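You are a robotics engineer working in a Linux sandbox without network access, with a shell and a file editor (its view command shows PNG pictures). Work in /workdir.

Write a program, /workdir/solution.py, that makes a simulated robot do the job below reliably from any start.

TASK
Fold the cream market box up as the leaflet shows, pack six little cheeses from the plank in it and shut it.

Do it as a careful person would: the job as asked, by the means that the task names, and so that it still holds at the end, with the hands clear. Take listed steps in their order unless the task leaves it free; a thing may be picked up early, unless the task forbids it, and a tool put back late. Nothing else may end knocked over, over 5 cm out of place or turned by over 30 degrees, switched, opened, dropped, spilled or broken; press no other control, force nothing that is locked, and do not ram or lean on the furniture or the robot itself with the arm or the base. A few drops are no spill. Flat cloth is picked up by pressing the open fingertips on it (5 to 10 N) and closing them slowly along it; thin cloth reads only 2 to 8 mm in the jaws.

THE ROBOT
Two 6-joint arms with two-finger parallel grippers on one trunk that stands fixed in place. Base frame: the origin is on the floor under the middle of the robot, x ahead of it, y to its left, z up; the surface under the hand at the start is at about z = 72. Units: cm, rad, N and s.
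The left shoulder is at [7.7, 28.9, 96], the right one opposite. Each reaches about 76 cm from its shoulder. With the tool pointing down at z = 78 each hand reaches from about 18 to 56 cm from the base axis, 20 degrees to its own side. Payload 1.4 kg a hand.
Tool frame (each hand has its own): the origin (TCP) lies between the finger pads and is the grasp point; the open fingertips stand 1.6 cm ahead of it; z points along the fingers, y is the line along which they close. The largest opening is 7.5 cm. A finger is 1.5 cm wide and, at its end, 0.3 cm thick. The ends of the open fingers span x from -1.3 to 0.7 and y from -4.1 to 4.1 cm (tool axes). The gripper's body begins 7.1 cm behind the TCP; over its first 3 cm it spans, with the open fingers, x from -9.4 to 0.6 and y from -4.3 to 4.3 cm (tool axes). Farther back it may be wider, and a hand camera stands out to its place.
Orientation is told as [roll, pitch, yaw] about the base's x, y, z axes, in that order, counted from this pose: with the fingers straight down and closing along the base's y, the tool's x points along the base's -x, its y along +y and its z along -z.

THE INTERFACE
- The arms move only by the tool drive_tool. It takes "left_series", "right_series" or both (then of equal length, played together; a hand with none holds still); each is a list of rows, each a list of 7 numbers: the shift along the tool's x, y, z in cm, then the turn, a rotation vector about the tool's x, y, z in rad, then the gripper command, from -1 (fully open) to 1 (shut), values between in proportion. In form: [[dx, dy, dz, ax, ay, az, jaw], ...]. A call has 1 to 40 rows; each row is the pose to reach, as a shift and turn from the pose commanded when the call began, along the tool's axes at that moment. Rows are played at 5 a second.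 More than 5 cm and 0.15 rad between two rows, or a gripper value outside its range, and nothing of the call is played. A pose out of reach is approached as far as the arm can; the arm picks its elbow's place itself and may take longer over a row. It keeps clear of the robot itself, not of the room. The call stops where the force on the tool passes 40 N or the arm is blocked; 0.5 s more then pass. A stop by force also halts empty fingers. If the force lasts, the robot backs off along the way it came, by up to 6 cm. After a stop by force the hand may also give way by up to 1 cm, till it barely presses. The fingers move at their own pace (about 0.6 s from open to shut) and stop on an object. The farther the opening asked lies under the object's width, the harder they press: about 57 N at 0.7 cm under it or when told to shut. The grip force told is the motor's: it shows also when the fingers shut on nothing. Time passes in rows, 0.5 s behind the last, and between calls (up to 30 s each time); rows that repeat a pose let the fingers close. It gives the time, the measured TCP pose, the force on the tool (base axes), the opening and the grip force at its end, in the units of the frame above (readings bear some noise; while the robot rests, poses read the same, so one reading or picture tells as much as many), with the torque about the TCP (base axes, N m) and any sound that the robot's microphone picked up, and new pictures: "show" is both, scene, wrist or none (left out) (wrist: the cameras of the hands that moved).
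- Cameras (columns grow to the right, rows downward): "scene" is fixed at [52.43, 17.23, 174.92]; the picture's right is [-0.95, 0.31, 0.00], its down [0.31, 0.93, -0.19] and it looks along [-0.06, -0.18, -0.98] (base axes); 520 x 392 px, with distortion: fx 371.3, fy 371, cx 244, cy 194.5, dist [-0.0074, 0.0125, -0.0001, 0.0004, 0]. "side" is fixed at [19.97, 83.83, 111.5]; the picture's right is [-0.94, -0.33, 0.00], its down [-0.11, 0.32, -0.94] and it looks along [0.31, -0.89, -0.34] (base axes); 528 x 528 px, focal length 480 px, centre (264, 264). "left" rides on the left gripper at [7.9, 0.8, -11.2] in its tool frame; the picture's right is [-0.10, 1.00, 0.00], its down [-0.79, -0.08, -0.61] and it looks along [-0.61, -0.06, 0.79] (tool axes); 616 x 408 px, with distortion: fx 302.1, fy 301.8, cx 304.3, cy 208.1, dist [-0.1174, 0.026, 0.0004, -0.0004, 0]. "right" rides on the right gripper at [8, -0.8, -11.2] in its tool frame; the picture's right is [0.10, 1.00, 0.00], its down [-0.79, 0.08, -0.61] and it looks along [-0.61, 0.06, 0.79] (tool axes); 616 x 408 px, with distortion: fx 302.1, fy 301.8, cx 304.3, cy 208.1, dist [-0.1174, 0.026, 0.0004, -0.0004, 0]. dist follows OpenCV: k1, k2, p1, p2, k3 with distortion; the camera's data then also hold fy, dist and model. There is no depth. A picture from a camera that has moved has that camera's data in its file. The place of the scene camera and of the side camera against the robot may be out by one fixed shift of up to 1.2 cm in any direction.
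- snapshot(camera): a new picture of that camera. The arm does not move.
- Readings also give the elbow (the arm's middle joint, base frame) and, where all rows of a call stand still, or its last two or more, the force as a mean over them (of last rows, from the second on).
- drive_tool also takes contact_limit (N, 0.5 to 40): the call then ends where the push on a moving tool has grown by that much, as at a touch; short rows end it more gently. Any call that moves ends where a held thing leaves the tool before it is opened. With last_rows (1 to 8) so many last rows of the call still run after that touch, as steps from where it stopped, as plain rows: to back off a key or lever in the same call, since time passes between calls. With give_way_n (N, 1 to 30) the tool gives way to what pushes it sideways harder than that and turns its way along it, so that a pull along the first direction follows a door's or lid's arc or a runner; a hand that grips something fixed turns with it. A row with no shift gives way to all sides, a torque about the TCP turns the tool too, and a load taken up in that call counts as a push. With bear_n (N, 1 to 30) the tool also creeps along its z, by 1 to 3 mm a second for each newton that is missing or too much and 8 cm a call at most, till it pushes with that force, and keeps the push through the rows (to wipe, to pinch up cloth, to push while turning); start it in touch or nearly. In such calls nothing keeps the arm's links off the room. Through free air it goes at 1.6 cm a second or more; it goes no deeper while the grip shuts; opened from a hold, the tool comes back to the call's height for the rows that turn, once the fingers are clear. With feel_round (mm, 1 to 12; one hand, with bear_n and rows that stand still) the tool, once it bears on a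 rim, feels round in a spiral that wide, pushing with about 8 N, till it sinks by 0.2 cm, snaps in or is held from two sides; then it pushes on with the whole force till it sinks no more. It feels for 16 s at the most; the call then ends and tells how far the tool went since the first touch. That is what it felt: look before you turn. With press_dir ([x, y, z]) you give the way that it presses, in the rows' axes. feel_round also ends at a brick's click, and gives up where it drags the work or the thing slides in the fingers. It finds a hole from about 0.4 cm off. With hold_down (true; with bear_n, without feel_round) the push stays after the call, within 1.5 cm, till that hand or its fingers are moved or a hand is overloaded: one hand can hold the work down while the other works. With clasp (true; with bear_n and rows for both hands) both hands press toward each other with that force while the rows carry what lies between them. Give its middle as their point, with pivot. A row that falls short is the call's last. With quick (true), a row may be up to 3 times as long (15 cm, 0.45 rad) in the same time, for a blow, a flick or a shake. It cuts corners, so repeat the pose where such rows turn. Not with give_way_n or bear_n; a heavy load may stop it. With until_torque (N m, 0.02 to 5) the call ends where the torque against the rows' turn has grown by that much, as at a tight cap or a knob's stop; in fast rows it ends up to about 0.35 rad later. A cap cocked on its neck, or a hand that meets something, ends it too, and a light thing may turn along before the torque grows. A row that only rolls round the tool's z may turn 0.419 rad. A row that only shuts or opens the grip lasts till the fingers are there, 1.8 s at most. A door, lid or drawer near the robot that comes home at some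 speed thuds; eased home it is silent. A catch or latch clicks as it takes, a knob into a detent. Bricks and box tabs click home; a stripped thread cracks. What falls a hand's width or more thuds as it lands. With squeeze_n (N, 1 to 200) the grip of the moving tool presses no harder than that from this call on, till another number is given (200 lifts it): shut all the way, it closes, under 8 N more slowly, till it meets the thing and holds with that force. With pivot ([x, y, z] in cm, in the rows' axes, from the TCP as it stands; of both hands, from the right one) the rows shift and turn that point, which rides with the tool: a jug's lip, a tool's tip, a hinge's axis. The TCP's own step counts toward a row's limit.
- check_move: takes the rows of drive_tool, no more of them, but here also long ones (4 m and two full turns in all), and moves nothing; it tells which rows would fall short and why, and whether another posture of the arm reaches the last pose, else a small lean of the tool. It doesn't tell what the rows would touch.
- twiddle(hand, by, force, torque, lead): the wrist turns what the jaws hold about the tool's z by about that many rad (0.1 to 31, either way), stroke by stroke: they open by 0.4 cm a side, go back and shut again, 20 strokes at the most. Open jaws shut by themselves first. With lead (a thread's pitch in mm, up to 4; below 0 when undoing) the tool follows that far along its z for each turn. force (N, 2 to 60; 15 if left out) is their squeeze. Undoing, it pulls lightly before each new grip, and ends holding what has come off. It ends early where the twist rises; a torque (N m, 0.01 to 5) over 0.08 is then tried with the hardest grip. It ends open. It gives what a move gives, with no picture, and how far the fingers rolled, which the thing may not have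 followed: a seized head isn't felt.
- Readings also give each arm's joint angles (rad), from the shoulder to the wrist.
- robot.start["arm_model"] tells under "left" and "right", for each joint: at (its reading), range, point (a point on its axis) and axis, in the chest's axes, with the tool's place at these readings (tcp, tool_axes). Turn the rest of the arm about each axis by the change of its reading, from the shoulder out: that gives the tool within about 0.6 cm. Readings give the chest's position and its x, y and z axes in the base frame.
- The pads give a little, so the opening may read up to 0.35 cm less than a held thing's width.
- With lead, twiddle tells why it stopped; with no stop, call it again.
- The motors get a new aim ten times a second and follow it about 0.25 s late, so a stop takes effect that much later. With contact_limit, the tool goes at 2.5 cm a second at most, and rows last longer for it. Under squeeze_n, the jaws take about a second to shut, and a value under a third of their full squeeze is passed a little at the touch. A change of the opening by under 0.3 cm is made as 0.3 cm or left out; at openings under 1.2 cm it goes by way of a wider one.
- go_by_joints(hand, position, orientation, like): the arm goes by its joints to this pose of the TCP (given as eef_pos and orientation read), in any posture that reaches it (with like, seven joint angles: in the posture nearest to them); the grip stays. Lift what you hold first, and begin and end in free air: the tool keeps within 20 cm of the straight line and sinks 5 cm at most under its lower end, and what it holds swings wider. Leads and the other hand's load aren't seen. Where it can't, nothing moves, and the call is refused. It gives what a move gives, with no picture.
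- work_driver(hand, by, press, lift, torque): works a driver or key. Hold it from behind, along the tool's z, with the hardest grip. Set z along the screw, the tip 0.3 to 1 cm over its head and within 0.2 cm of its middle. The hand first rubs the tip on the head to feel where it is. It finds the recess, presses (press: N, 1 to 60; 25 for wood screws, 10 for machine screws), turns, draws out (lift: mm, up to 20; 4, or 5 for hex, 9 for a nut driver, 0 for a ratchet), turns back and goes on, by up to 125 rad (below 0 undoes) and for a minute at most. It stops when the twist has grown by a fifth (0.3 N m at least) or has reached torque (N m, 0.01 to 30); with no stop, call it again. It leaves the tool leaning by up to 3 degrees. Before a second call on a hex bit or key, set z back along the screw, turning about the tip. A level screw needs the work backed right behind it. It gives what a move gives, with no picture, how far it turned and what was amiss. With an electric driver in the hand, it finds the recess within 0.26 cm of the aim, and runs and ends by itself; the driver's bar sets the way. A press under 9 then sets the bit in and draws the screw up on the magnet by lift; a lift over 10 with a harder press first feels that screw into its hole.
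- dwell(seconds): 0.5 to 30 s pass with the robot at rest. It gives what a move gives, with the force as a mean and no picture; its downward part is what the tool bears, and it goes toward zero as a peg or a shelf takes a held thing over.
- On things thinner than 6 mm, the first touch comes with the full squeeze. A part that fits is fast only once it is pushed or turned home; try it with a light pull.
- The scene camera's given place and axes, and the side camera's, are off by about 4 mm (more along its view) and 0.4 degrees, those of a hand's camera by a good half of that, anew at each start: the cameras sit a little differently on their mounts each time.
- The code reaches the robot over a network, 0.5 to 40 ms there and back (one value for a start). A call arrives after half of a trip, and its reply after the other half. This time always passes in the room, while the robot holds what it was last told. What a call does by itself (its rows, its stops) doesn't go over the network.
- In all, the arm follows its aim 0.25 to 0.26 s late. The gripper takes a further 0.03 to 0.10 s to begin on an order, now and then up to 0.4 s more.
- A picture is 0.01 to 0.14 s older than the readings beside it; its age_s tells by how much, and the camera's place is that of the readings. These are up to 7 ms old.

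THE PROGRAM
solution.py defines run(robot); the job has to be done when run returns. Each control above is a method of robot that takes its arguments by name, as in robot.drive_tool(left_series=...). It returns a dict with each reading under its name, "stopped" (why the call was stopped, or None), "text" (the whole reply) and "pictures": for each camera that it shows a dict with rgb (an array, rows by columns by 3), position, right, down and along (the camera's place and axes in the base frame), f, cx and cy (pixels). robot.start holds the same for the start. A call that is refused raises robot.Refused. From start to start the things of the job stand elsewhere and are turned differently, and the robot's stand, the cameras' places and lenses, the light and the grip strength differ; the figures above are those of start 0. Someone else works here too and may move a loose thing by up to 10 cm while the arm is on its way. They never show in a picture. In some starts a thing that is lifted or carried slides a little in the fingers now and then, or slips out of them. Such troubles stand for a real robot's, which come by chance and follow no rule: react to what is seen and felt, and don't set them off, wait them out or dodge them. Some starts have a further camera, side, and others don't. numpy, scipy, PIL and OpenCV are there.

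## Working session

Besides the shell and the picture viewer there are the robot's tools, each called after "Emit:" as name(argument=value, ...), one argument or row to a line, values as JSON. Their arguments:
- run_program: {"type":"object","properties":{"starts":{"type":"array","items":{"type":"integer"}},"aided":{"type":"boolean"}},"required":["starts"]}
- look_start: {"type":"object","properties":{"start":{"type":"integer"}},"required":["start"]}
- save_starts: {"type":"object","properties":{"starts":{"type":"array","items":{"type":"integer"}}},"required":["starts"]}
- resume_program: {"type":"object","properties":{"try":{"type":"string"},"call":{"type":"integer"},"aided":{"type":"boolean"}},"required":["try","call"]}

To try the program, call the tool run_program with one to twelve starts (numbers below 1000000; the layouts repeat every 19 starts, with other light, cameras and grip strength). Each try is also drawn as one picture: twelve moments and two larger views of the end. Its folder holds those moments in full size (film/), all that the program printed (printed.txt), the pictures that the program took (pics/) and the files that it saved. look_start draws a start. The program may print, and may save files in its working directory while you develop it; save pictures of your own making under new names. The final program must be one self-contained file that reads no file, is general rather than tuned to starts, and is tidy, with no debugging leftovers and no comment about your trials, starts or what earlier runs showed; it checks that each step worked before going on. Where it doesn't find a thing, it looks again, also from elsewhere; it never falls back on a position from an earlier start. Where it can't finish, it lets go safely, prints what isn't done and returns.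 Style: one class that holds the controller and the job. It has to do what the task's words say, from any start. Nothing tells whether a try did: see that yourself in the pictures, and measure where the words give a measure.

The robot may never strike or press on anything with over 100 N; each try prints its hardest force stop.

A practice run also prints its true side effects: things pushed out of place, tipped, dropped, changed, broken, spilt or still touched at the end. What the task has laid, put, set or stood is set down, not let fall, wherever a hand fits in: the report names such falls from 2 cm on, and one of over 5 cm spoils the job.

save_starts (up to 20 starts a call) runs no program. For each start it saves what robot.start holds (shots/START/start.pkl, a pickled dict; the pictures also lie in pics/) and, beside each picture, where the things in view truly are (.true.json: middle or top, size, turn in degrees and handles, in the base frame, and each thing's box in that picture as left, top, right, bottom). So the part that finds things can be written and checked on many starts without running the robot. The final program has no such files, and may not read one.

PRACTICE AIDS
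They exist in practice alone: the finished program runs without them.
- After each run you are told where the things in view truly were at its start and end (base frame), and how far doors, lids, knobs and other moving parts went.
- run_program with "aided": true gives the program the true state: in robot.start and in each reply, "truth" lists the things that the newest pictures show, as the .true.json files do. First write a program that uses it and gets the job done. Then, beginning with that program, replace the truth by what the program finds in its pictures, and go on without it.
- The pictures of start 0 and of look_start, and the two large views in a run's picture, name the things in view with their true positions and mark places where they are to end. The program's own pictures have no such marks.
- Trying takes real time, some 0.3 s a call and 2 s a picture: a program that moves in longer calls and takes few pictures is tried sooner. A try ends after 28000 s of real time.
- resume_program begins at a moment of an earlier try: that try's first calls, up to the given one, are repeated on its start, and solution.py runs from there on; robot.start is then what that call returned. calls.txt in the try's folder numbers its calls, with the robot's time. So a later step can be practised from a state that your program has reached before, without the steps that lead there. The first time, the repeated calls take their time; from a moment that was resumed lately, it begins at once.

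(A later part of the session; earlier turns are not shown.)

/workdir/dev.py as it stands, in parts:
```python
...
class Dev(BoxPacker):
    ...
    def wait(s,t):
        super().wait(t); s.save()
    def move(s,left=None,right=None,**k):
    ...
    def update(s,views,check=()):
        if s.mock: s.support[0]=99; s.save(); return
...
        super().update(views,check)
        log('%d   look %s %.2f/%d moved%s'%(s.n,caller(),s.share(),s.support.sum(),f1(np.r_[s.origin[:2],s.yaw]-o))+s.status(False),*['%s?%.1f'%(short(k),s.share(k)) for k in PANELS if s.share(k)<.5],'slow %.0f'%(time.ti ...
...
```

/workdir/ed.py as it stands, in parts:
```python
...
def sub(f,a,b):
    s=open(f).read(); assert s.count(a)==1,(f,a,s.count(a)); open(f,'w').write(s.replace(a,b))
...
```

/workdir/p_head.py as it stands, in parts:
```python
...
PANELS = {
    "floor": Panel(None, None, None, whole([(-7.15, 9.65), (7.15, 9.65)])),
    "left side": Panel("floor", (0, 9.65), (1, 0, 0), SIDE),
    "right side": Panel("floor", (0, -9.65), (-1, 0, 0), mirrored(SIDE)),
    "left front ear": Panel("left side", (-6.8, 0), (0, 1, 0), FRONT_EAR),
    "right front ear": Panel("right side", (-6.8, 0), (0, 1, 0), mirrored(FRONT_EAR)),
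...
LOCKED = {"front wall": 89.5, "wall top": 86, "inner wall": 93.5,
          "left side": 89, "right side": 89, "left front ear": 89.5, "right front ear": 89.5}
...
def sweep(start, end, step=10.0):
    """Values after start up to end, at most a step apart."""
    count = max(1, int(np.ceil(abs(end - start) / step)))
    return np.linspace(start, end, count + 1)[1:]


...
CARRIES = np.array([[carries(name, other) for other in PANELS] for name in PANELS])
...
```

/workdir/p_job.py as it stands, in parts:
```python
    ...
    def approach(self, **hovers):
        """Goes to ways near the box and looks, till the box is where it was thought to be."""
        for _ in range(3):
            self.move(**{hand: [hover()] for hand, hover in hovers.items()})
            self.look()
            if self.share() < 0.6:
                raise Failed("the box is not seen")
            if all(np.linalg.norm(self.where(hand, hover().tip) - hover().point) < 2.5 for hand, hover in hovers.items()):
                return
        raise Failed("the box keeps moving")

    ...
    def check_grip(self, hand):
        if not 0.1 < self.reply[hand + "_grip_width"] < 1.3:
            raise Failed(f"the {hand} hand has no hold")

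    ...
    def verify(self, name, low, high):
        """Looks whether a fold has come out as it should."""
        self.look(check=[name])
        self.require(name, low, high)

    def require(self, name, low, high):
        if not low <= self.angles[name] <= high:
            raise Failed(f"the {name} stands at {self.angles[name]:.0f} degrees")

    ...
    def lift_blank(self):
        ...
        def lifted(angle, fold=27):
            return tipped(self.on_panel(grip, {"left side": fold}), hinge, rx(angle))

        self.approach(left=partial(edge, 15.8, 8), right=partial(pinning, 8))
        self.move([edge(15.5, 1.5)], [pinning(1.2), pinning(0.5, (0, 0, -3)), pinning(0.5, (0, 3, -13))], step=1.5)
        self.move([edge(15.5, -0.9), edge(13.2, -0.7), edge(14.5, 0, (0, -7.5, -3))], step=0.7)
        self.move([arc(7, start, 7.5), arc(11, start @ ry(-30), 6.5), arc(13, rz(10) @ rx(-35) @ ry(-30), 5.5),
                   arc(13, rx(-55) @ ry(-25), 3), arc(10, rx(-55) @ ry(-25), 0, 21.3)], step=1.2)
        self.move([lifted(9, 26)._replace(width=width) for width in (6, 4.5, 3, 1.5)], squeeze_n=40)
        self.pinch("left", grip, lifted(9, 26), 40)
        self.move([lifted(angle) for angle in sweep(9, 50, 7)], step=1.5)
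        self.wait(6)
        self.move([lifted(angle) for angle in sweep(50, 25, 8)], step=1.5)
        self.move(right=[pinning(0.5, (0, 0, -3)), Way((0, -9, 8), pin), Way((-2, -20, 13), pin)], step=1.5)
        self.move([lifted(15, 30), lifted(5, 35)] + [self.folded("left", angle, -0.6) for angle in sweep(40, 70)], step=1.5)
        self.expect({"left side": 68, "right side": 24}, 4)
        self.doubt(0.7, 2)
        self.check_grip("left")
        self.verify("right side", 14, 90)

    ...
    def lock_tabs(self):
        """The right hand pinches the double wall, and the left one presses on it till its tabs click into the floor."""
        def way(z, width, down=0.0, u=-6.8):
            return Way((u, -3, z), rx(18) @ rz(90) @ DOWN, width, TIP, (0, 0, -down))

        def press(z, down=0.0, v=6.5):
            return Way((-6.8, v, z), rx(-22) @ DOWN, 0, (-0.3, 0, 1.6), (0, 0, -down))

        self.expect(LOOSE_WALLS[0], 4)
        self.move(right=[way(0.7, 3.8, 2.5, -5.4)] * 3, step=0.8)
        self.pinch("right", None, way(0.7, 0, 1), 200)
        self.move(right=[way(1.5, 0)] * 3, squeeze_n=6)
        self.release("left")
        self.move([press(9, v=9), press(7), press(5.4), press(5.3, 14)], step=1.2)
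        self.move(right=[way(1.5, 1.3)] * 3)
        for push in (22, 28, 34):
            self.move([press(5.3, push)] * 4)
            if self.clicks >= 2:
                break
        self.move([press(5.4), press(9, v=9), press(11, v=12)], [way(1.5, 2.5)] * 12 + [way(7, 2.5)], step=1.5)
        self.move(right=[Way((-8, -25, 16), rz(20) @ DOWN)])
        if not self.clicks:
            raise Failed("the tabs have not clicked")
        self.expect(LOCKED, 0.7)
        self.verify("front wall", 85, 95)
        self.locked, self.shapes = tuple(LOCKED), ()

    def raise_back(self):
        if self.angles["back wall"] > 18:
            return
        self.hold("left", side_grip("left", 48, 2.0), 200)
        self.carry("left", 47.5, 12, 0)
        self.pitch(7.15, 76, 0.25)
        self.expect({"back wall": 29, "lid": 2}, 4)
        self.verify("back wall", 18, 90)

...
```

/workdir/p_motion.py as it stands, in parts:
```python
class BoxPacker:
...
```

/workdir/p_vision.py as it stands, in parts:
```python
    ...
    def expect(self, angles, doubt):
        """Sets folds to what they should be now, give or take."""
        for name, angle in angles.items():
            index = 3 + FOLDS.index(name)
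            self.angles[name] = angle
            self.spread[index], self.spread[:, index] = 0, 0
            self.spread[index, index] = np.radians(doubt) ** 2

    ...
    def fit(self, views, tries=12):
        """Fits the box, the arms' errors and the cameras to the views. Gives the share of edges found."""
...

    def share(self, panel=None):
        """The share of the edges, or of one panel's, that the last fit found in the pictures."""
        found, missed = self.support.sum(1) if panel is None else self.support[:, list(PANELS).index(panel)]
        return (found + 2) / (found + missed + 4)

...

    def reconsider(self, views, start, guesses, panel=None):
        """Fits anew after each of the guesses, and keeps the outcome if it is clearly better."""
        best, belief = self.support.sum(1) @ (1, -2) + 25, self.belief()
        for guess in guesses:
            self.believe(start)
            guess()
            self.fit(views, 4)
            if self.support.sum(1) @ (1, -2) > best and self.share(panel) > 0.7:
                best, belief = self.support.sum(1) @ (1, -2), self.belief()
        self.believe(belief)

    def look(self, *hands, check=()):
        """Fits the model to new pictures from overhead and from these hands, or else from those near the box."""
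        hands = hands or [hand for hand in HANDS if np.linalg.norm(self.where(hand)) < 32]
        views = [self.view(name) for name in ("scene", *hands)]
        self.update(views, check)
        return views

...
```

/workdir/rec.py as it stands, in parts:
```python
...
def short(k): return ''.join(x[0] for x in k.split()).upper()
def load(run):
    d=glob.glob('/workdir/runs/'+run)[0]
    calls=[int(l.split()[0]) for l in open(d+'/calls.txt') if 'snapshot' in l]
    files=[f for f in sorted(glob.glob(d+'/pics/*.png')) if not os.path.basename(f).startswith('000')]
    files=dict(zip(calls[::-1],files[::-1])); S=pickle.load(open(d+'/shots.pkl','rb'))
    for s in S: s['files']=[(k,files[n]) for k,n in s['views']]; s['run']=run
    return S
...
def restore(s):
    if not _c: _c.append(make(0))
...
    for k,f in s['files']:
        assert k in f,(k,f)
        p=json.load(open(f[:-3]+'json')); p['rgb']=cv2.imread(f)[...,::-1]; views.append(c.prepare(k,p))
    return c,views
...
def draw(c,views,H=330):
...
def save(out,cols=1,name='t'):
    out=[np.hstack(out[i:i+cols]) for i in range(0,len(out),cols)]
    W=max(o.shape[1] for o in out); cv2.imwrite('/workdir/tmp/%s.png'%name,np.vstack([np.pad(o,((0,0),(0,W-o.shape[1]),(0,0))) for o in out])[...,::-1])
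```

```bash
cd /workdir && cat dev.py mk.sh rec.py lib.py ed.py; cat tmp/a.py; ls runs | tail -20
```

```text
# ---------------------------------------------------------------- development only
import pickle, glob, copy, os, sys, time
np.set_printoptions(precision=2,suppress=True,linewidth=200)
LOG=open('log.txt','w')
def log(*a): print(*a,file=LOG,flush=True)
def f1(v): return '('+' '.join('%.1f'%x for x in v).replace('-0.0','0').replace('0.0','0')+')' if max(map(abs,v))<9.9 else '('+' '.join('%.1f'%x for x in v)+')'
def short(k): return ''.join(x[0] for x in k.split()).upper()
class Halt(Exception): pass
def caller():
    f=sys._getframe(2)
    while f.f_code.co_name in('move','act','travel','look','update','swing','check_arrival','verify'): f=f.f_back
    return '%s+%d'%(f.f_code.co_name,f.f_lineno-f.f_code.co_firstlineno)
class Dev(BoxPacker):
    def __init__(s,robot,resume=None,until=None,tries=4):
        s.n=0; s.states={}; s.true={}; s.shots=[]; s.tbox=None; s.seen={}; s.ch=[]; s.title=None; s.t0=time.time()
        if resume:
            s.locked=(); s.shapes=(); s.adrift=set()
            s.robot=robot; key=robot.start['time_s']; found=[]
            for run,call in resume if isinstance(resume,list) else [resume]:
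                for d in glob.glob('/workdir/runs/%s/state.pkl'%run):
                    S=pickle.load(open(d,'rb'))
                    if call in S: found.append((abs(S[call]['reply']['time_s']-key),call,{k:v for k,v in S.items() if k<=call}))
            _,call,s.states=min(found,key=lambda x:x[0])
            s.__dict__.update(copy.deepcopy(s.states[call])); s.n=call; s.grips={h:g and Grip(*g) for h,g in s.grips.items()}
            if 'mock' in robot.start: s.reply=robot.setpose(s.reply)
            elif 'left_eef_pos' in robot.start: s.reply=robot.start
        else: super().__init__(robot)
        s.mock='mock' in robot.start; s.until=until; s.tries=tries; s.t0=time.time(); s.note(robot.start)
    def save(s):
        d={k:v for k,v in s.__dict__.items() if k not in('robot','states','reply','shots','debug')}
        d['reply']={k:v for k,v in s.reply.items() if k not in('pictures','arm_model','truth')}
        d['grips']={h:g and tuple(g) for h,g in s.grips.items()}
        s.states[s.n]=copy.deepcopy(d)
    def finish(s):
        pickle.dump(s.states,open('state.pkl','wb')); pickle.dump(s.shots,open('shots.pkl','wb')); log('END real %.0f robot %.0f'%(time.time()-s.t0,s.reply['time_s']),time.strftime('%X'))
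    def note(s,reply):
        t=reply.get('truth'); s.seen={}; s.ch=[]
        for x in (t['things'] if isinstance(t,dict) else t) if t else []:
            if x['name']=='cream market box': s.tbox=x
            if x['name']=='little cheese': s.ch.append(x)
            if 'now' in x: s.seen[x['name'][17:]]=x['now']
        s.true.update(s.seen)
    def call(s,control,**a):
        s.n+=1; super().call(control,**a); s.note(s.reply)
    def status(s,all=True):
        if not s.tbox or s.mock: return ''
        t=' B%s%+.0f'%(f1(s.to_box(s.tbox['centre'])[:2]),s.tbox['yaw']+90-s.yaw)+('/%d'%s.tbox['tilt'] if s.tbox['tilt']>1 else '')
        if all:
            old=getattr(s,'told',{}); new={k:v for k,v in s.seen.items() if abs(v-old.get(k,0))>2.5}; s.told={**old,**new}
            return t+' '+' '.join('%s=%.0f'%(short(k),v) for k,v in new.items())
        return t+' '+' '.join('%s=%.0f%+.0f'%(short(k),v,s.angles[k]-v) for k,v in s.seen.items() if abs(s.angles[k]-v)>3.5)
    def wait(s,t):
        super().wait(t); s.save()
    def move(s,left=None,right=None,**k):
        try: super().move(left,right,**k)
        finally:
            t=''
            for h,w in zip(HANDS,(left,right)):
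                if not w: continue
                p=s.where(h,w[-1].tip); t+=' %s%s d%s F(%d %d %d)'%(h[0],f1(p),f1(p-w[-1].point),*np.round(rz(-s.yaw)@s.reply[h+'_force']))
                g=s.reply[h+'_grip_width']
                if abs(g-s.widths[h])>.12: t+=' w%.2f'%g
            extra=[l for l in s.reply['text'].split('\n') if not l.startswith(('time','left_','right_','chest','truth','stop')) and 'joints allow' not in l and 'picture' not in l]
            log('%d %s'%(s.n,caller())+t+s.status(),'!!'+s.reply['stopped'] if s.reply['stopped'] else '',*['!!'+e for e in extra if e]); s.save()
    def view(s,name):
        s.n+=1
        if s.mock: s.robot.snapshot(camera=name); return SimpleNamespace(name=name)
        r=s.robot.snapshot(camera=name); seen=s.seen; s.note(r); s.seen={**seen,**s.seen}
        v=s.prepare(name,r['pictures'][name]); v.n=s.n; s.save(); return v
    def shot(s,kind,views,**k):
        s.shots.append(dict(kind=kind,n=s.n,views=[(v.name,v.n) for v in views],belief=s.belief(),reply={k:v for k,v in s.reply.items() if k not in('pictures','text')},seen=dict(s.seen),true=dict(s.true),box=s.tbox,cheeses=s.ch,eyes=s.eyes,**k))
    def update(s,views,check=()):
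        if s.mock: s.support[0]=99; s.save(); return
        s.shot('look',views,locked=s.locked,shapes=s.shapes,check=check); t=time.time(); o=np.r_[s.origin[:2],s.yaw]
        super().update(views,check)
        log('%d   look %s %.2f/%d moved%s'%(s.n,caller(),s.share(),s.support.sum(),f1(np.r_[s.origin[:2],s.yaw]-o))+s.status(False),*['%s?%.1f'%(short(k),s.share(k)) for k in PANELS if s.share(k)<.5],'slow %.0f'%(time.time()-t) if time.time()-t>2 else ''); s.save()
    def search(s,view,reach):
        if not s.mock: return super().search(view,reach)
        s.origin=np.array([*s.tbox['centre'][:2],TABLE]); s.yaw=s.tbox['yaw']+90
        if os.environ.get('POSE'): x,y,s.yaw=eval(os.environ['POSE']); s.origin[:2]=x,y
    def sight_fingertips(s,views):
        if s.mock: return
        s.shot('tips',views); super().sight_fingertips(views); h=views[0].name; log('  calibrated',h,f1(np.degrees(s.offsets[h])),s.mounts[h][:3],np.degrees(s.mounts[h][3:]))
    def cheeses(s,view):
        if s.mock:
            k=s.k=getattr(s,'k',-1)+1
            if k>6: return [],[]
            return [s.to_world(x) for x in SLOTS[:k]],[np.array([x,y,73.]) for x in(34,44,55) for y in(-8,-19.5)][k:]
        s.shot('loose',[view]); r=super().cheeses(view); g=s.to_box(s.tbox['centre'])*(1,1,0) if s.tbox else 0
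        log('  packed',*[f1(s.to_box(x)[:2]) for x in r[0]],'loose',len(r[1]),'true',*[f1((s.to_box(x['centre'])-g)[:2])+('T%d'%x['tilt'] if x['tilt']>3 else '') for x in s.ch if abs(s.to_box(x['centre'])[1])<14 or x['tilt']>3]); return r
    def sight_cheese(s,foot,heights):
        if s.mock: s.view('right'); return foot
        f=super().sight_cheese(foot,heights); s.shot('cheese',[SimpleNamespace(name='right',n=s.n)],foot=foot)
        log('  cheese none') if f is None else log('  cheese',f1(f),'shift',f1(f-foot),*['true'+f1(x['centre']-f-(0,0,1.2)) for x in s.ch if np.linalg.norm(x['centre']-f)<4]); return f
    def anchor(s):
        was=set(s.adrift); super().anchor()
        if s.adrift: log('  !!still adrift',s.adrift)
        if was: s.save()
    def attempt(s,title,step):
        if s.until=='done': raise Halt
        s.title=title; log('==',title,'t=%.0f'%s.reply['time_s']); s.save()
        def tried(n=[0]):
            if n[0]>=s.tries: raise Halt
            n[0]+=1
            try: step()
            except Failed as e: log('FAILED',title,e); raise
        ok=super().attempt(title,tried)
        if title==s.until: s.until='done'
        return ok
    def go(s,first):
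        steps=s.steps(); names=list(steps)
        for title in names[names.index(first):]:
            if not s.attempt(title,steps[title]): log('GAVE UP'); return
#!/bin/bash
# usage: ./mk.sh 'Dev args' <<< body using c
cd /workdir
(cat p_head.py p_motion.py; cat p_vision.py 2>/dev/null; cat p_job.py dev.py; echo "def body(c):"; sed 's/^/    /'; cat <<E
def run(robot):
    c=Dev(robot,$1)
    try: body(c)
    except Halt: log('HALT')
    finally: c.finish()
E
) > solution.py
"""recorded looks of a run: load(run) -> shots; restore(shot) -> (controller, views)"""
import sys,time,glob,json
exec(open('/workdir/lib.py').read())
def f1(v): return '('+' '.join('%.1f'%x for x in v)+')'
def f2(v): return '('+' '.join('%.2f'%x for x in v)+')'
def short(k): return ''.join(x[0] for x in k.split()).upper()
def load(run):
    d=glob.glob('/workdir/runs/'+run)[0]
    calls=[int(l.split()[0]) for l in open(d+'/calls.txt') if 'snapshot' in l]
    files=[f for f in sorted(glob.glob(d+'/pics/*.png')) if not os.path.basename(f).startswith('000')]
    files=dict(zip(calls[::-1],files[::-1])); S=pickle.load(open(d+'/shots.pkl','rb'))
    for s in S: s['files']=[(k,files[n]) for k,n in s['views']]; s['run']=run
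    return S
_c=[]
def restore(s):
    if not _c: _c.append(make(0))
    c=_c[0]; c.believe(s['belief']); c.reply=s['reply']; c.eyes=s['eyes']; c.locked=s.get('locked',()); c.shapes=s.get('shapes',()); views=[]
    for k,f in s['files']:
        assert k in f,(k,f)
        p=json.load(open(f[:-3]+'json')); p['rgb']=cv2.imread(f)[...,::-1]; views.append(c.prepare(k,p))
    return c,views
def crop(v,point,cm,size=240,marks=()):
    """picture around a point, so many cm wide, with sets of points drawn in"""
    p=project(v,np.array([point]))[0][0]; r=cm/2*v.focal[0]/np.linalg.norm(point-v.place); z=size/2/r
    M=np.array([[z,0,size/2-z*p[0]],[0,z,size/2-z*p[1]]]); im=cv2.warpAffine(np.clip(v.image,0,255).astype(np.uint8),M,(size,size),flags=cv2.INTER_CUBIC)
    for pts,col in marks:
        for q in project(v,pts)[0]: cv2.circle(im,tuple(np.round(M@(*q,1)).astype(int)),1,col,-1)
    return im[::-1,::-1].copy() if v.name in HANDS else im
def draw(c,views,H=330):
    found,change,hits=c.debug; row=[]; k=0
    for v,m in zip(views,found):
        z=2 if v.name in HANDS else 3
        im=cv2.resize(np.clip(v.image,0,255).astype(np.uint8),None,fx=z,fy=z,interpolation=cv2.INTER_CUBIC)
        cs,_=cv2.findContours(cv2.resize(v.hidden,None,fx=z,fy=z,interpolation=0),cv2.RETR_LIST,1); cv2.drawContours(im,cs,-1,(0,160,255),1)
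        P=m.pixels+m.normals*(m.motion@change)[:,None]
        for p,h in zip(P,hits[k:]): cv2.circle(im,tuple(np.round((p+.5)*z-.5).astype(int)),3,(0,200,0) if h else (255,0,0),-1)
        k+=len(P)
        if v.name in HANDS: im=im[::-1,::-1]
        else:
            p=(project(v,c.to_world((5,0,0))[None])[0][0]*z).astype(int); im=np.pad(im,((400,400),(400,400),(0,0)))[p[1]+70:p[1]+730,p[0]+70:p[0]+730]
        row.append(cv2.resize(im,(im.shape[1]*H//im.shape[0],H),interpolation=cv2.INTER_AREA))
    return np.hstack(row)
def save(out,cols=1,name='t'):
    out=[np.hstack(out[i:i+cols]) for i in range(0,len(out),cols)]
    W=max(o.shape[1] for o in out); cv2.imwrite('/workdir/tmp/%s.png'%name,np.vstack([np.pad(o,((0,0),(0,W-o.shape[1]),(0,0))) for o in out])[...,::-1])
import os,pickle,types
_d=os.getcwd(); os.chdir('/workdir/tmp')
exec(''.join(open('/workdir/'+f).read() for f in('p_head.py','p_motion.py','p_vision.py','p_job.py') if os.path.exists('/workdir/'+f)))
os.chdir(_d); np.set_printoptions(precision=2,suppress=True,linewidth=200)
def make(n=0):
    r=types.SimpleNamespace(start=pickle.load(open(f'/workdir/shots/{n}/start.pkl','rb'))); return BoxPacker(r)
def margin(c,h,ways,full=False):
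    """smallest joint margin in degrees (negative: out of reach)"""
    arm=c.arms[h]; rng=arm['range'].copy(); wide=rng+np.array([-.7,.7]); wide[2,0]=.03; arm['range']=wide; worst=(999,)
    for w in ways:
        R=rz(c.yaw)@w.turn; p=c.to_world(w.point)-R@np.array(w.tip)
        s=arm['points'][0]; q=np.array([.5,.9,1.1,1.3,1.57,0]); best=None
        for q0 in(-.6,0,.6):
            q[0]=q0; qq,e=c.inverse(h,p,R,q.copy()); m=np.degrees(np.minimum(qq-rng[:,0],rng[:,1]-qq)); m[2]=np.degrees(rng[2,1]-qq[2]) if qq[2]>.1 else -1
            v=(m.min() if e<.1 else -90,int(m.argmin()),qq)
            if best is None or v[0]>best[0]: best=v
            if v[0]>0: break
        if best[0]<worst[0]: worst=best
    arm['range']=rng
    return worst if full else '%4.0f:%d'%worst[:2]
import re
def sub(f,a,b):
    s=open(f).read(); assert s.count(a)==1,(f,a,s.count(a)); open(f,'w').write(s.replace(a,b))
def between(f,a,b,new):
    s=open(f).read(); i=s.index(a); j=s.index(b,i) if b else len(s); open(f,'w').write(s[:i]+new+s[j:])
H,M,V,J,D='p_head.py','p_motion.py','p_vision.py','p_job.py','dev.py'
exec(open('/workdir/rec.py').read())
S=[s for s in load('072_start2') if s['kind']=='look' and s['n']==185]; s=S[0]
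c,views=restore(s); print({short(k):round(x) for k,x in c.angles.items()})
c.fit(views); print('fit',c.share(),{short(k):(round(x),round(c.share(k),2)) for k,x in c.angles.items()},c.support.sum(1))
out=[draw(c,views)]
c,views=restore(s); c.update(views,s['check']); print('upd',c.share(),{short(k):(round(x),round(c.share(k),2)) for k,x in c.angles.items()},c.support.sum(1))
c,views=restore(s); c.expect({'back wall':7,'lid':0},4); c.doubt(1.5,3); c.update(views); print('true',c.share(),{short(k):(round(x),round(c.share(k),2)) for k,x in c.angles.items()},c.support.sum(1))
out.append(draw(c,views)); save(out)
067_start16
067_start8
067_start9
068_start9
069_start9
070_start9
071_start9
072_start1
072_start11
072_start13
072_start16
072_start17
072_start18
072_start2
072_start3
072_start4
072_start5
072_start8
072_start9
073_start2
```

```bash
cd /workdir && ls -la runs/073_start2 && cat runs/073_start2/log.txt | tail -30; tail -12 solution.py; python3 tmp/a.py; grep -n "raise_back\|pitch" runs/072_start2/log.txt
```

```text
total 6136
drwxr-xr-x   3 agent agent    4096 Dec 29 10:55 .
drwxr-xr-x 110 agent agent    4096 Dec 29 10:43 ..
-rw-r--r--   1 agent agent    3919 Jan  1  1970 calls.txt
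drwxr-xr-x   2 agent agent    4096 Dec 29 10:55 film
-rw-r--r--   1 agent agent 1557987 Jan  1  1970 film.png
-rw-r--r--   1 agent agent     754 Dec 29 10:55 log.txt
-rw-r--r--   1 agent agent       0 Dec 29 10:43 printed.txt
-rw-r--r--   1 agent agent       5 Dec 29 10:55 shots.pkl
-rw-r--r--   1 agent agent   78254 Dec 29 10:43 solution.py
-rw-r--r--   1 agent agent 4616129 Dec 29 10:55 state.pkl
180 body+4 l(0.2 9.5 3.4) d(0.7 -0.2 0.3) F(1 0 0) w0.22 B(-1.1 -0.6)-1/11 BW=8 
  at 12 52.1 [0.04, -0.16, -0.06]
181 body+4 l(-2.6 9.8 4.1) d(0.1 0.1 0.1) F(-1 0 0) w0.41 B(-2.7 -0.4)+1 BW=2 
  at 24 0.1 [0.0, 0.0, -0.04]
182 body+4 l(-4.0 9.5 5.2) d(0.8 -0.1 0.5) F(-1 0 1) w0.22 B(-5.2 -0.5)-1/11 BW=8 
  at 36 51.7 [0.03, -0.12, 0.05]
183 body+4 l(-4.8 9.4 5.9) d(2.0 -0.3 0.7) F(1 1 3) w0.22 B(-6.4 -0.6)-1/20 BW=16 
  at 48 51.8 [-0.01, -0.32, 0.01]
184 body+4 l(-6.8 9.4 6.3) d(2.2 -0.3 0.8) F(-2 -1 4) w0.19 B(-9.0 -0.5)-1/32 BW=31 
  at 62 52.2 [-0.03, -0.33, 0.07]
185 body+4 l(-10.0 9.4 6.6) d(1.1 -0.3 1.1) F(0 0 4) w0.19 B(-12.9 -0.4)-1/48 LBE=86 BW=48 
  at 76 51.7 [-0.07, -0.29, 0.03]
 B(-12.9 -0.4)-1/48 
END real 42 robot 378 10:55:13
            if not s.attempt(title,steps[title]): log('GAVE UP'); return
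def body(c):
    held=c.folded('left',89)
    def w(a): return shifted(tipped(held,(7.15,0,0),ry(a)),(-a*.25,0,0))
    for a0,a1 in ((0,12),(12,24),(24,36),(36,48),(48,62),(62,76)):
        c.move([w(a) for a in sweep(a0,a1,4)],step=2); log('  at',a1,c.reply['left_finger_force'],c.reply['left_wrist_torque'])
    c.wait(10); log(c.status())
def run(robot):
    c=Dev(robot,resume=("072_start2",179))
    try: body(c)
    except Halt: log('HALT')
    finally: c.finish()
{'LS': 88, 'RS': 89, 'LFE': 88, 'RFE': 89, 'LBE': 82, 'RBE': 84, 'FW': 89, 'WT': 87, 'IW': 94, 'BW': 29, 'L': 2, 'LLW': 0, 'RLW': 2, 'LF': -2}
fit 0.6754563894523327 {'LS': (89, np.float64(0.79)), 'RS': (89, np.float64(0.95)), 'LFE': (88, np.float64(0.78)), 'RFE': (89, np.float64(0.5)), 'LBE': (82, np.float64(0.43)), 'RBE': (84, np.float64(0.67)), 'FW': (89, np.float64(0.57)), 'WT': (88, np.float64(0.86)), 'IW': (94, np.float64(0.87)), 'BW': (26, np.float64(0.33)), 'L': (-1, np.float64(0.79)), 'LLW': (0, np.float64(0.31)), 'RLW': (2, np.float64(0.24)), 'LF': (-2, np.float64(0.68))} [331 158]
upd 0.8917910447761194 {'LS': (93, np.float64(0.84)), 'RS': (89, np.float64(0.97)), 'LFE': (88, np.float64(0.5)), 'RFE': (89, np.float64(0.5)), 'LBE': (80, np.float64(0.93)), 'RBE': (82, np.float64(0.9)), 'FW': (89, np.float64(0.91)), 'WT': (89, np.float64(0.86)), 'IW': (94, np.float64(0.87)), 'BW': (31, np.float64(0.67)), 'L': (7, np.float64(0.58)), 'LLW': (0, np.float64(0.92)), 'RLW': (72, np.float64(0.8)), 'LF': (78, np.float64(0.77))} [476  56]
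true 0.9252525252525252 {'LS': (91, np.float64(0.91)), 'RS': (89, np.float64(0.97)), 'LFE': (88, np.float64(0.5)), 'RFE': (89, np.float64(0.5)), 'LBE': (82, np.float64(0.87)), 'RBE': (83, np.float64(0.86)), 'FW': (89, np.float64(0.89)), 'WT': (88, np.float64(0.82)), 'IW': (94, np.float64(0.87)), 'BW': (5, np.float64(0.67)), 'L': (3, np.float64(0.73)), 'LLW': (-2, np.float64(0.9)), 'RLW': (3, np.float64(0.96)), 'LF': (-2, np.float64(0.96))} [456  35]
109:142 pitch+8 l(7.0 9.7 7.5) d(0.3 0.1 0.4) F(-3 2 6) w0.22 r(6.9 -9.8 7.3) d(0.2 -0.1 0.2) F(0 0 0) w0.22 B(9.8 -0.4)-2/61 RFE=87 LFE=87 FW=60 
110:144 pitch+10 l(0.7 9.6 2.1) d(0.7 -0.1 0.6) F(-3 1 3) w0.22 r(0.3 -9.6 2.1) d(0.3 0.1 0.5) F(-2 -3 0) w0.22 B(1.4 -0.5)-2/2 RFE=83 LFE=84 FW=30 
140:180 pitch+8 l(-9.8 9.3 6.0) d(1.3 -0.4 0.5) F(-1 1 6) w0.19 B(-11.2 -0.6)-1/22 BW=22 
141:182 pitch+10 l(3.3 9.2 4.1) d(1.3 -0.4 2.1) F(-3 1 9) w0.22 B(2.9 -1.0)-1 BW=7 
142:185   look raise_back+7 0.83/517 moved(1.7 -0.4 0.1) B(1.2 -0.6)-1 LS=90+4 BW=7+25 LF?0.3 slow 5
```

```bash
cd /workdir && cat replay.py | head -40; python3 - <<'E'
exec(open('ed.py').read())
sub(V,'''        """The share of the edges, or of one panel's, that the last fit found in the pictures."""
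        found, missed = self.support.sum(1) if panel is None else self.support[:, list(PANELS).index(panel)]
''','''        """The share of the edges of a panel and of all it carries that the last fit found in the pictures."""
        found, missed = self.support @ CARRIES[list(PANELS).index(panel)]
''')
sub(V,'def share(self, panel=None):','def share(self, panel="floor"):')
sub(V,'def reconsider(self, views, start, guesses, panel=None):','def reconsider(self, views, start, guesses, panel="floor"):')
sub(J,'''        if self.angles["back wall"] > 18:
            return''','''        if self.angles["back wall"] > 22:
            return''')
sub(J,'self.verify("back wall", 18, 90)','self.verify("back wall", 22, 90)')
sub(J,'''        self.wait(6)
        self.move([lifted(angle) for angle in sweep(50, 25, 8)], step=1.5)''','''        self.wait(6)
        self.check_grip("left")
        self.move([lifted(angle) for angle in sweep(50, 25, 8)], step=1.5)''')
E
python3 tmp/a.py | sed 's/np.float64//g'; grep -h "raise_back+7" runs/07[2]_*/log.txt runs/067_*/log.txt
```

```text
"""replay.py RUNDIR [n ...]: runs the estimator over the recorded looks of an aided run; draws the listed ones"""
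import sys,time,glob
exec(open('/workdir/lib.py').read())
KNOWN={0:dict(left=[0.07,-0.64,1.02,-0.59,-0.67,-1.93],right=[-0.16,2.25,-3.37,4.19,2.87,-2.42]),5:dict(left=[0.52,-0.25,0.41,0.07,1.08,0.11],right=[0.07,0.76,-0.67,1.7,2.53,2.69])}
def f1(v): return '('+' '.join('%.1f'%x for x in v)+')'
def f2(v): return '('+' '.join('%.2f'%x for x in v)+')'
def short(k): return ''.join(x[0] for x in k.split()).upper()
def draw(c,views,H=330):
    found,change,hits=c.debug; row=[]; k=0
    for v,m in zip(views,found):
        z=2 if v.name in HANDS else 3
        im=cv2.resize(np.clip(v.image,0,255).astype(np.uint8),None,fx=z,fy=z,interpolation=cv2.INTER_CUBIC)
        cs,_=cv2.findContours(cv2.resize(v.hidden,None,fx=z,fy=z,interpolation=0),cv2.RETR_LIST,1); cv2.drawContours(im,cs,-1,(0,160,255),1)
        P=m.pixels+m.normals*(m.motion@change)[:,None]
        for p,h in zip(P,hits[k:]): cv2.circle(im,tuple(np.round((p+.5)*z-.5).astype(int)),3,(0,200,0) if h else (255,0,0),-1)
        k+=len(P)
        if v.name in HANDS: im=im[::-1,::-1]
        else:
            p=(project(v,c.to_world((5,0,0))[None])[0][0]*z).astype(int); im=np.pad(im,((400,400),(400,400),(0,0)))[p[1]+70:p[1]+730,p[0]+70:p[0]+730]
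        row.append(cv2.resize(im,(im.shape[1]*H//im.shape[0],H),interpolation=cv2.INTER_AREA))
    return np.hstack(row)
def save(out):
    W=max(o.shape[1] for o in out); cv2.imwrite('/workdir/tmp/t.png',np.vstack([np.pad(o,((0,0),(0,W-o.shape[1]),(0,0))) for o in out])[...,::-1])
if __name__=='__main__':
    d=glob.glob('/workdir/runs/'+sys.argv[1]+'*')[0]; n=int(d.split('start')[1]); show=list(map(int,sys.argv[2:]))
    c=make(n%19); K=make(n%19); out=[]; last=None
    for h in HANDS: K.offsets[h]=np.radians(KNOWN[n][h])
    for s in pickle.load(open(d+'/shots.pkl','rb')):
        c.reply=K.reply=s['reply']; t0=time.time()
        truth=np.array([*s['box']['centre'][:2],s['box']['yaw']+90]); K.origin[:2]=truth[:2]; K.yaw=truth[2]
        if last is not None:
            c.origin[:2]+=s['origin'][:2]-last[:2]; c.yaw+=s['yaw']-last[2]
        last=truth
        for e in s['events']: getattr(c,e[0])(*e[1:])
        if s['n']>24: c.doubt(.3,1); c.spread[3:17,3:17]+=np.eye(14)*np.radians(1.5)**2
        views=[c.prepare(k,p) for k,p in s['pictures'].items()]
        if s['n']<3: print('search',c.search(views[0],16,np.arange(-45,46,3)))
        elif s['n']<24: c.sight_fingertips(views[0]); c.aim(views[0])
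        q=c.fit(views)
        print(s['n'],'%.2f/%d %.1fs'%(q,len(c.debug[2]),time.time()-t0),'box',f2(np.r_[c.origin[:2],c.yaw]-truth),*[h[0]+f2(c.where(h)-K.where(h)) for h in HANDS if K.where(h)[2]<14 or list(s['pictures'])==[h]],
{'LS': 88, 'RS': 89, 'LFE': 88, 'RFE': 89, 'LBE': 82, 'RBE': 84, 'FW': 89, 'WT': 87, 'IW': 94, 'BW': 29, 'L': 2, 'LLW': 0, 'RLW': 2, 'LF': -2}
fit 0.6754563894523327 {'LS': (89, (0.62)), 'RS': (89, (0.88)), 'LFE': (88, (0.78)), 'RFE': (89, (0.5)), 'LBE': (82, (0.43)), 'RBE': (84, (0.67)), 'FW': (89, (0.8)), 'WT': (88, (0.88)), 'IW': (94, (0.87)), 'BW': (26, (0.44)), 'L': (-1, (0.45)), 'LLW': (0, (0.31)), 'RLW': (2, (0.24)), 'LF': (-2, (0.68))} [331 158]
upd 0.9266409266409267 {'LS': (92, (0.93)), 'RS': (89, (0.96)), 'LFE': (88, (0.5)), 'RFE': (89, (0.5)), 'LBE': (82, (0.9)), 'RBE': (83, (0.86)), 'FW': (89, (0.88)), 'WT': (88, (0.86)), 'IW': (94, (0.87)), 'BW': (6, (0.95)), 'L': (3, (0.95)), 'LLW': (-4, (0.91)), 'RLW': (4, (0.94)), 'LF': (-8, (0.95))} [478  36]
true 0.8923076923076924 {'LS': (90, (0.92)), 'RS': (89, (0.81)), 'LFE': (88, (0.5)), 'RFE': (89, (0.5)), 'LBE': (82, (0.88)), 'RBE': (83, (0.63)), 'FW': (89, (0.88)), 'WT': (87, (0.88)), 'IW': (94, (0.87)), 'BW': (8, (0.9)), 'L': (0, (0.9)), 'LLW': (-1, (0.9)), 'RLW': (2, (0.96)), 'LF': (0, (0.83))} [462  54]
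188   look raise_back+7 0.94/463 moved(0.2 0.1 0.2) B(0.7 0.8)+1  
184   look raise_back+7 0.96/517 moved(0.3 0 0.1) B(0.4 -0.3)-1 IW=92+15 WT=87-5 
184   look raise_back+7 0.96/477 moved(0.1 0 -0.2) B(0.1 -0.1)+0  
184   look raise_back+7 0.97/491 moved(0 0 0) B(1.2 -0.2)-0  RFE?0.4 
186   look raise_back+7 0.95/479 moved(0 -0.1 0.4) B(0.2 0)-0  
184   look raise_back+7 0.92/473 moved(0.1 0.2 -0.1) B(1.1 -1.1)-1  
185   look raise_back+7 0.83/517 moved(1.7 -0.4 0.1) B(1.2 -0.6)-1 LS=90+4 BW=7+25 LF?0.3 slow 5
184   look raise_back+7 0.95/488 moved(-0.1 0 0) B(0.3 -0.9)-2  RFE?0.4 
184   look raise_back+7 0.93/467 moved(0.1 0 0) B(0.3 -0.6)-1  
184   look raise_back+7 0.96/455 moved(0.1 0.2 0.2) B(0.3 0.5)+1  
184   look raise_back+7 0.93/473 moved(0.3 0.2 0) B(0.3 -1.0)-1  
184   look raise_back+7 0.95/473 moved(0.1 0 0.2) B(1.2 -1.8)-3  RFE?0.4 
187   look raise_back+7 0.94/465 moved(-0.1 0.1 0.3) B(0.1 1.0)+1 IW=89+10 WT=90-9 
```

```bash
cd /workdir && cat > tmp/b.py <<'E'
import sys
exec(open('/workdir/rec.py').read())
for run in sys.argv[1:]:
    for s in load(run):
        if s['kind']!='look' or not s['check']: continue
        c,views=restore(s); t=time.time(); c.update(views,s['check'])
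        bad=['%s=%.0f%+.0f'%(short(k),v,c.angles[k]-v) for k,v in s['seen'].items() if abs(c.angles[k]-v)>6 and k not in c.locked]
        k=s['check'][0]
        if bad or time.time()-t>3 or c.share()<.85: print(run,s['n'],short(k),'%.0f'%c.angles[k],'%.2f %.2f'%(c.share(),c.share(k)),'%.0fs'%(time.time()-t),*bad,flush=True)
E
export OMP_NUM_THREADS=1 OPENBLAS_NUM_THREADS=1; (python3 tmp/b.py 072_start1 072_start11 072_start13 072_start16 072_start17 072_start18 > tmp/b1.txt & python3 tmp/b.py 072_start3 072_start4 072_start5 072_start8 072_start9 > tmp/b2.txt; wait); cat tmp/b1.txt tmp/b2.txt
```

```text
072_start13 170 FW 83 0.89 0.91 2s WT=86+10 FW=89-7
072_start13 357 L 62 0.84 0.87 0s
072_start4 170 FW 83 0.93 0.89 2s WT=85+10 FW=89-7
072_start4 364 L 65 0.81 0.80 2s
072_start9 369 L 66 0.85 0.84 2s L=60+6
```

```bash
cd /workdir && grep -h "look lock_tabs" runs/072_*/log.txt; cat > tmp/a.py <<'E'
exec(open('/workdir/rec.py').read())
out=[]
for run in ('072_start13','072_start4'):
    s=[s for s in load(run) if s['kind']=='look' and s['n']==170][0]
    def show(t): print(t,'%.2f'%c.share(),{short(k):(round(c.angles[k]),round(float(c.share(k)),2)) for k in ('front wall','wall top','inner wall','left side','right side')},c.support.sum(1),c.support.sum(1)@(1,-2))
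    c,views=restore(s); show('start'); c.fit(views); show('fit'); out.append(draw(c,views))
    c,views=restore(s); c.update(views,s['check']); show('upd'); c.fit(views); show('again'); out.append(draw(c,views))
save(out)
E
python3 tmp/a.py
```

```text
174   look lock_tabs+24 0.93/655 moved(0 0.1 -0.1) B(0.6 0.6)+1  
170   look lock_tabs+24 0.98/713 moved(0.1 0 0.2) B(0.3 -0.3)-1 WT=87-9 IW=92+14 
170   look lock_tabs+24 0.87/655 moved(0.1 0.1 0.2) B(0 -0.1)-0  LFE?0.2 LF?0.4 
170   look lock_tabs+24 0.92/679 moved(-0.1 0.1 0.3) B(1.1 -0.2)-1  RFE?0.4 
172   look lock_tabs+24 0.91/682 moved(0 0 0.2) B(0.2 -0.1)-1  
170   look lock_tabs+24 0.93/663 moved(-0.2 0 0.2) B(1.1 -1.0)-1  LF?0.4 
171   look lock_tabs+24 0.92/663 moved(-0.1 0.1 0.2) B(1.1 -0.5)-1  
170   look lock_tabs+24 0.92/687 moved(0 0.1 0.2) B(0.2 -1.0)-2  RFE?0.4 
170   look lock_tabs+24 0.91/633 moved(0.1 0 -0.1) B(0.2 -0.7)-1  
170   look lock_tabs+24 0.95/650 moved(0 0.1 0.3) B(0.3 0.5)+1  LFE?0.4 
170   look lock_tabs+24 0.95/631 moved(-0.1 -0.1 0.1) B(0.3 -1.1)-1  
170   look lock_tabs+24 0.96/681 moved(-0.4 0.1 0) B(1.1 -1.8)-2 LBE=83+4 LFE?0.4 RFE?0.4 
start 0.93 {'FW': (90, 0.78), 'WT': (86, 0.78), 'IW': (94, 0.8), 'LS': (89, 0.97), 'RS': (89, 0.86)} [370  24] 322
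fit 0.87 {'FW': (89, 0.85), 'WT': (86, 0.8), 'IW': (94, 0.76), 'LS': (89, 0.89), 'RS': (89, 0.97)} [601  85] 431
upd 0.88 {'FW': (82, 0.88), 'WT': (96, 0.87), 'IW': (96, 0.93), 'LS': (89, 0.88), 'RS': (89, 0.95)} [615  82] 451
again 0.88 {'FW': (82, 0.87), 'WT': (98, 0.85), 'IW': (91, 0.83), 'LS': (89, 0.88), 'RS': (89, 0.95)} [599  83] 433
start 0.97 {'FW': (90, 0.83), 'WT': (86, 0.83), 'IW': (94, 0.82), 'LS': (89, 0.98), 'RS': (89, 0.93)} [373  11] 351
fit 0.90 {'FW': (89, 0.83), 'WT': (86, 0.77), 'IW': (94, 0.75), 'LS': (89, 0.91), 'RS': (89, 0.97)} [574  59] 456
upd 0.93 {'FW': (83, 0.89), 'WT': (95, 0.92), 'IW': (96, 0.92), 'LS': (89, 0.9), 'RS': (89, 0.97)} [615  45] 525
again 0.93 {'FW': (83, 0.89), 'WT': (98, 0.91), 'IW': (94, 0.9), 'LS': (89, 0.9), 'RS': (89, 0.98)} [615  45] 525
```

View /workdir/tmp/t.png

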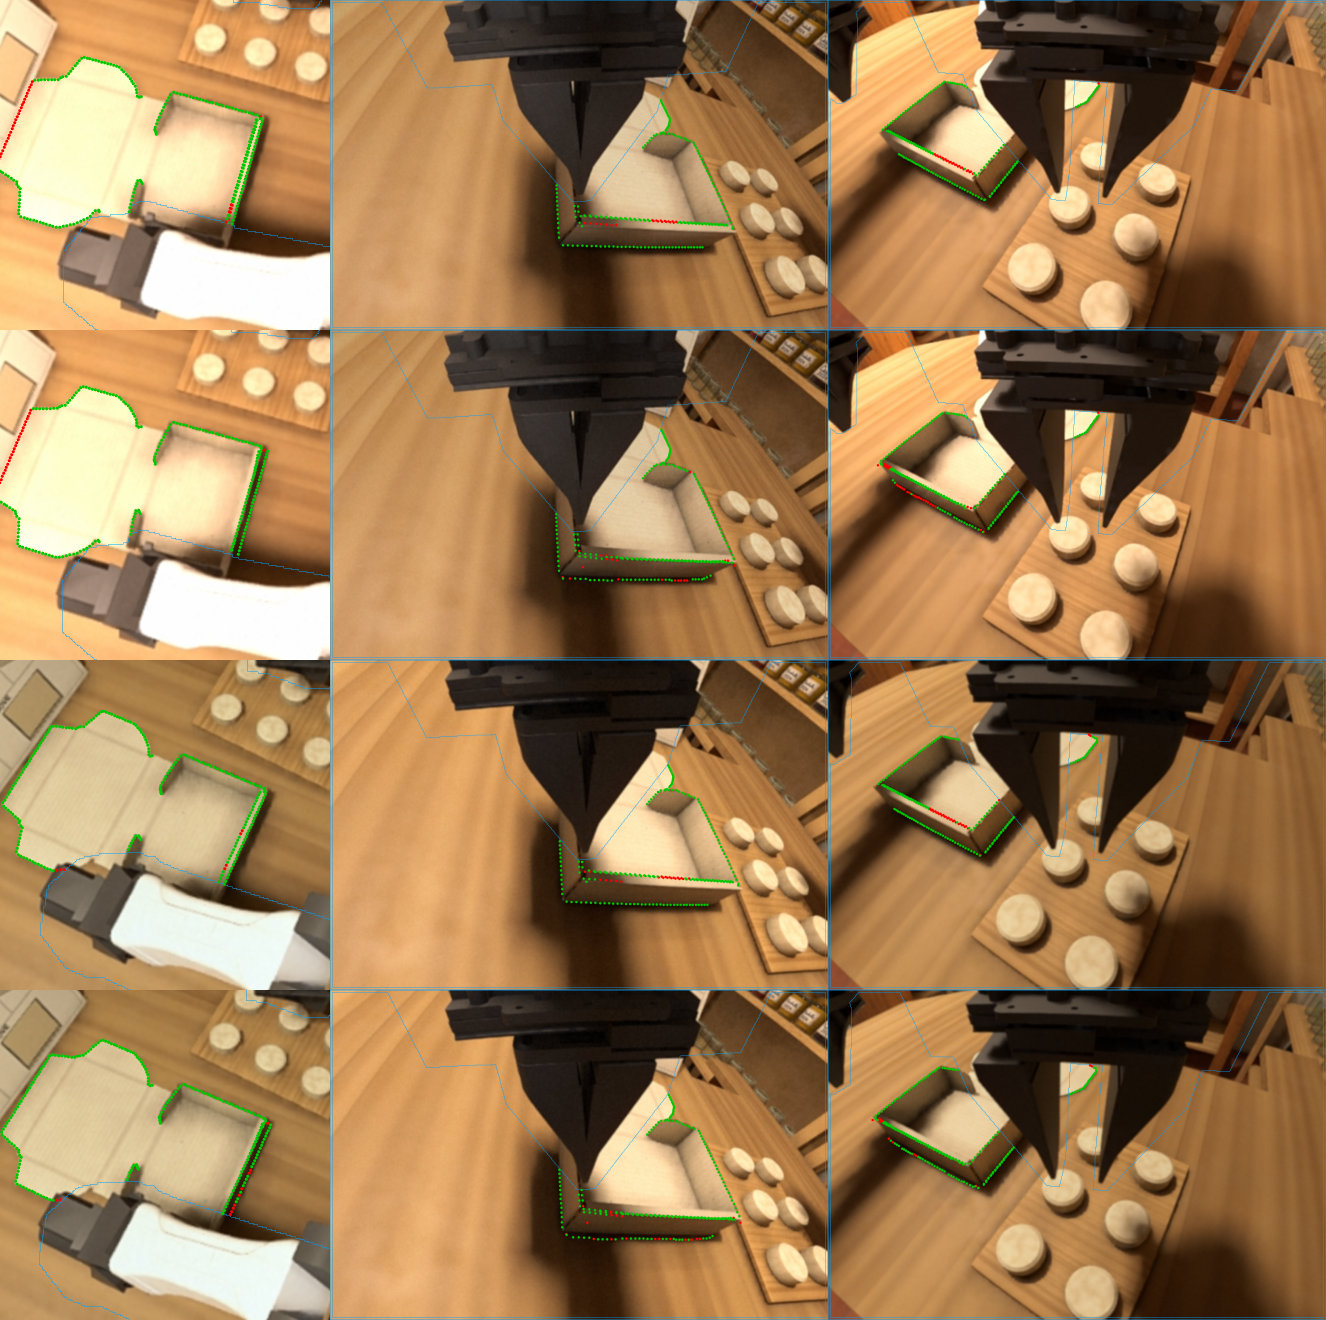

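```bash
cd /workdir && python3 - <<'E'
exec(open('ed.py').read())
sub(J,'''        self.verify("front wall", 85, 95)
        self.locked, self.shapes = tuple(LOCKED), ()
''','''        self.look()
        self.require("front wall", 75, 100)
        self.expect(LOCKED, 0.7)
        self.locked, self.shapes = tuple(LOCKED), ()
''')
E
for d in runs/072_*; do echo $d $(grep -o "^[0-9]* [a-z_]*+[0-9]*\|!!heard.*" $d/log.txt | grep -B1 heard | tr '\n' ' '); done
```

```text
runs/072_start1 168 lock_tabs+14 !!heard: click, click
runs/072_start11 164 lock_tabs+14 !!heard: click, click
runs/072_start13 164 lock_tabs+14 !!heard: click, click
runs/072_start16 164 lock_tabs+14 !!heard: click, click
runs/072_start17 166 lock_tabs+14 !!heard: click, click
runs/072_start18 163 lock_tabs+13 !!heard: click, click
runs/072_start2 164 lock_tabs+13 !!heard: click, click
runs/072_start3 164 lock_tabs+14 !!heard: click, click
runs/072_start4 164 lock_tabs+14 !!heard: click, click
runs/072_start5 164 lock_tabs+14 !!heard: click, click
runs/072_start8 164 lock_tabs+14 !!heard: click, click
runs/072_start9 163 lock_tabs+13 !!heard: click, click
```

```bash
cd /workdir && cat > fin.sh <<'E'
#!/bin/bash
cd /workdir
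(cat p_head.py; echo; cat p_motion.py; echo; grep -v "self.debug" p_vision.py; echo; cat p_job.py; printf '\ndef run(robot):\n    BoxPacker(robot).run()\n') > solution.py
E
chmod +x fin.sh; ./mk.sh 'tries=4' <<< "c.run()"; python3 dry.py 0 2 | tail -5
```

```text
fold_lid_part:1159 214 left table 1.1 cam @4;
fold_lid_part:1162 217 left table 1.0 rail @22;
shut:1307 359 arms 0.2 tip-tip @9;
shut:1308 360 arms -0.1 tip-tip @1;
shut:1309 361 arms 1.9 tip-tip @1;
```

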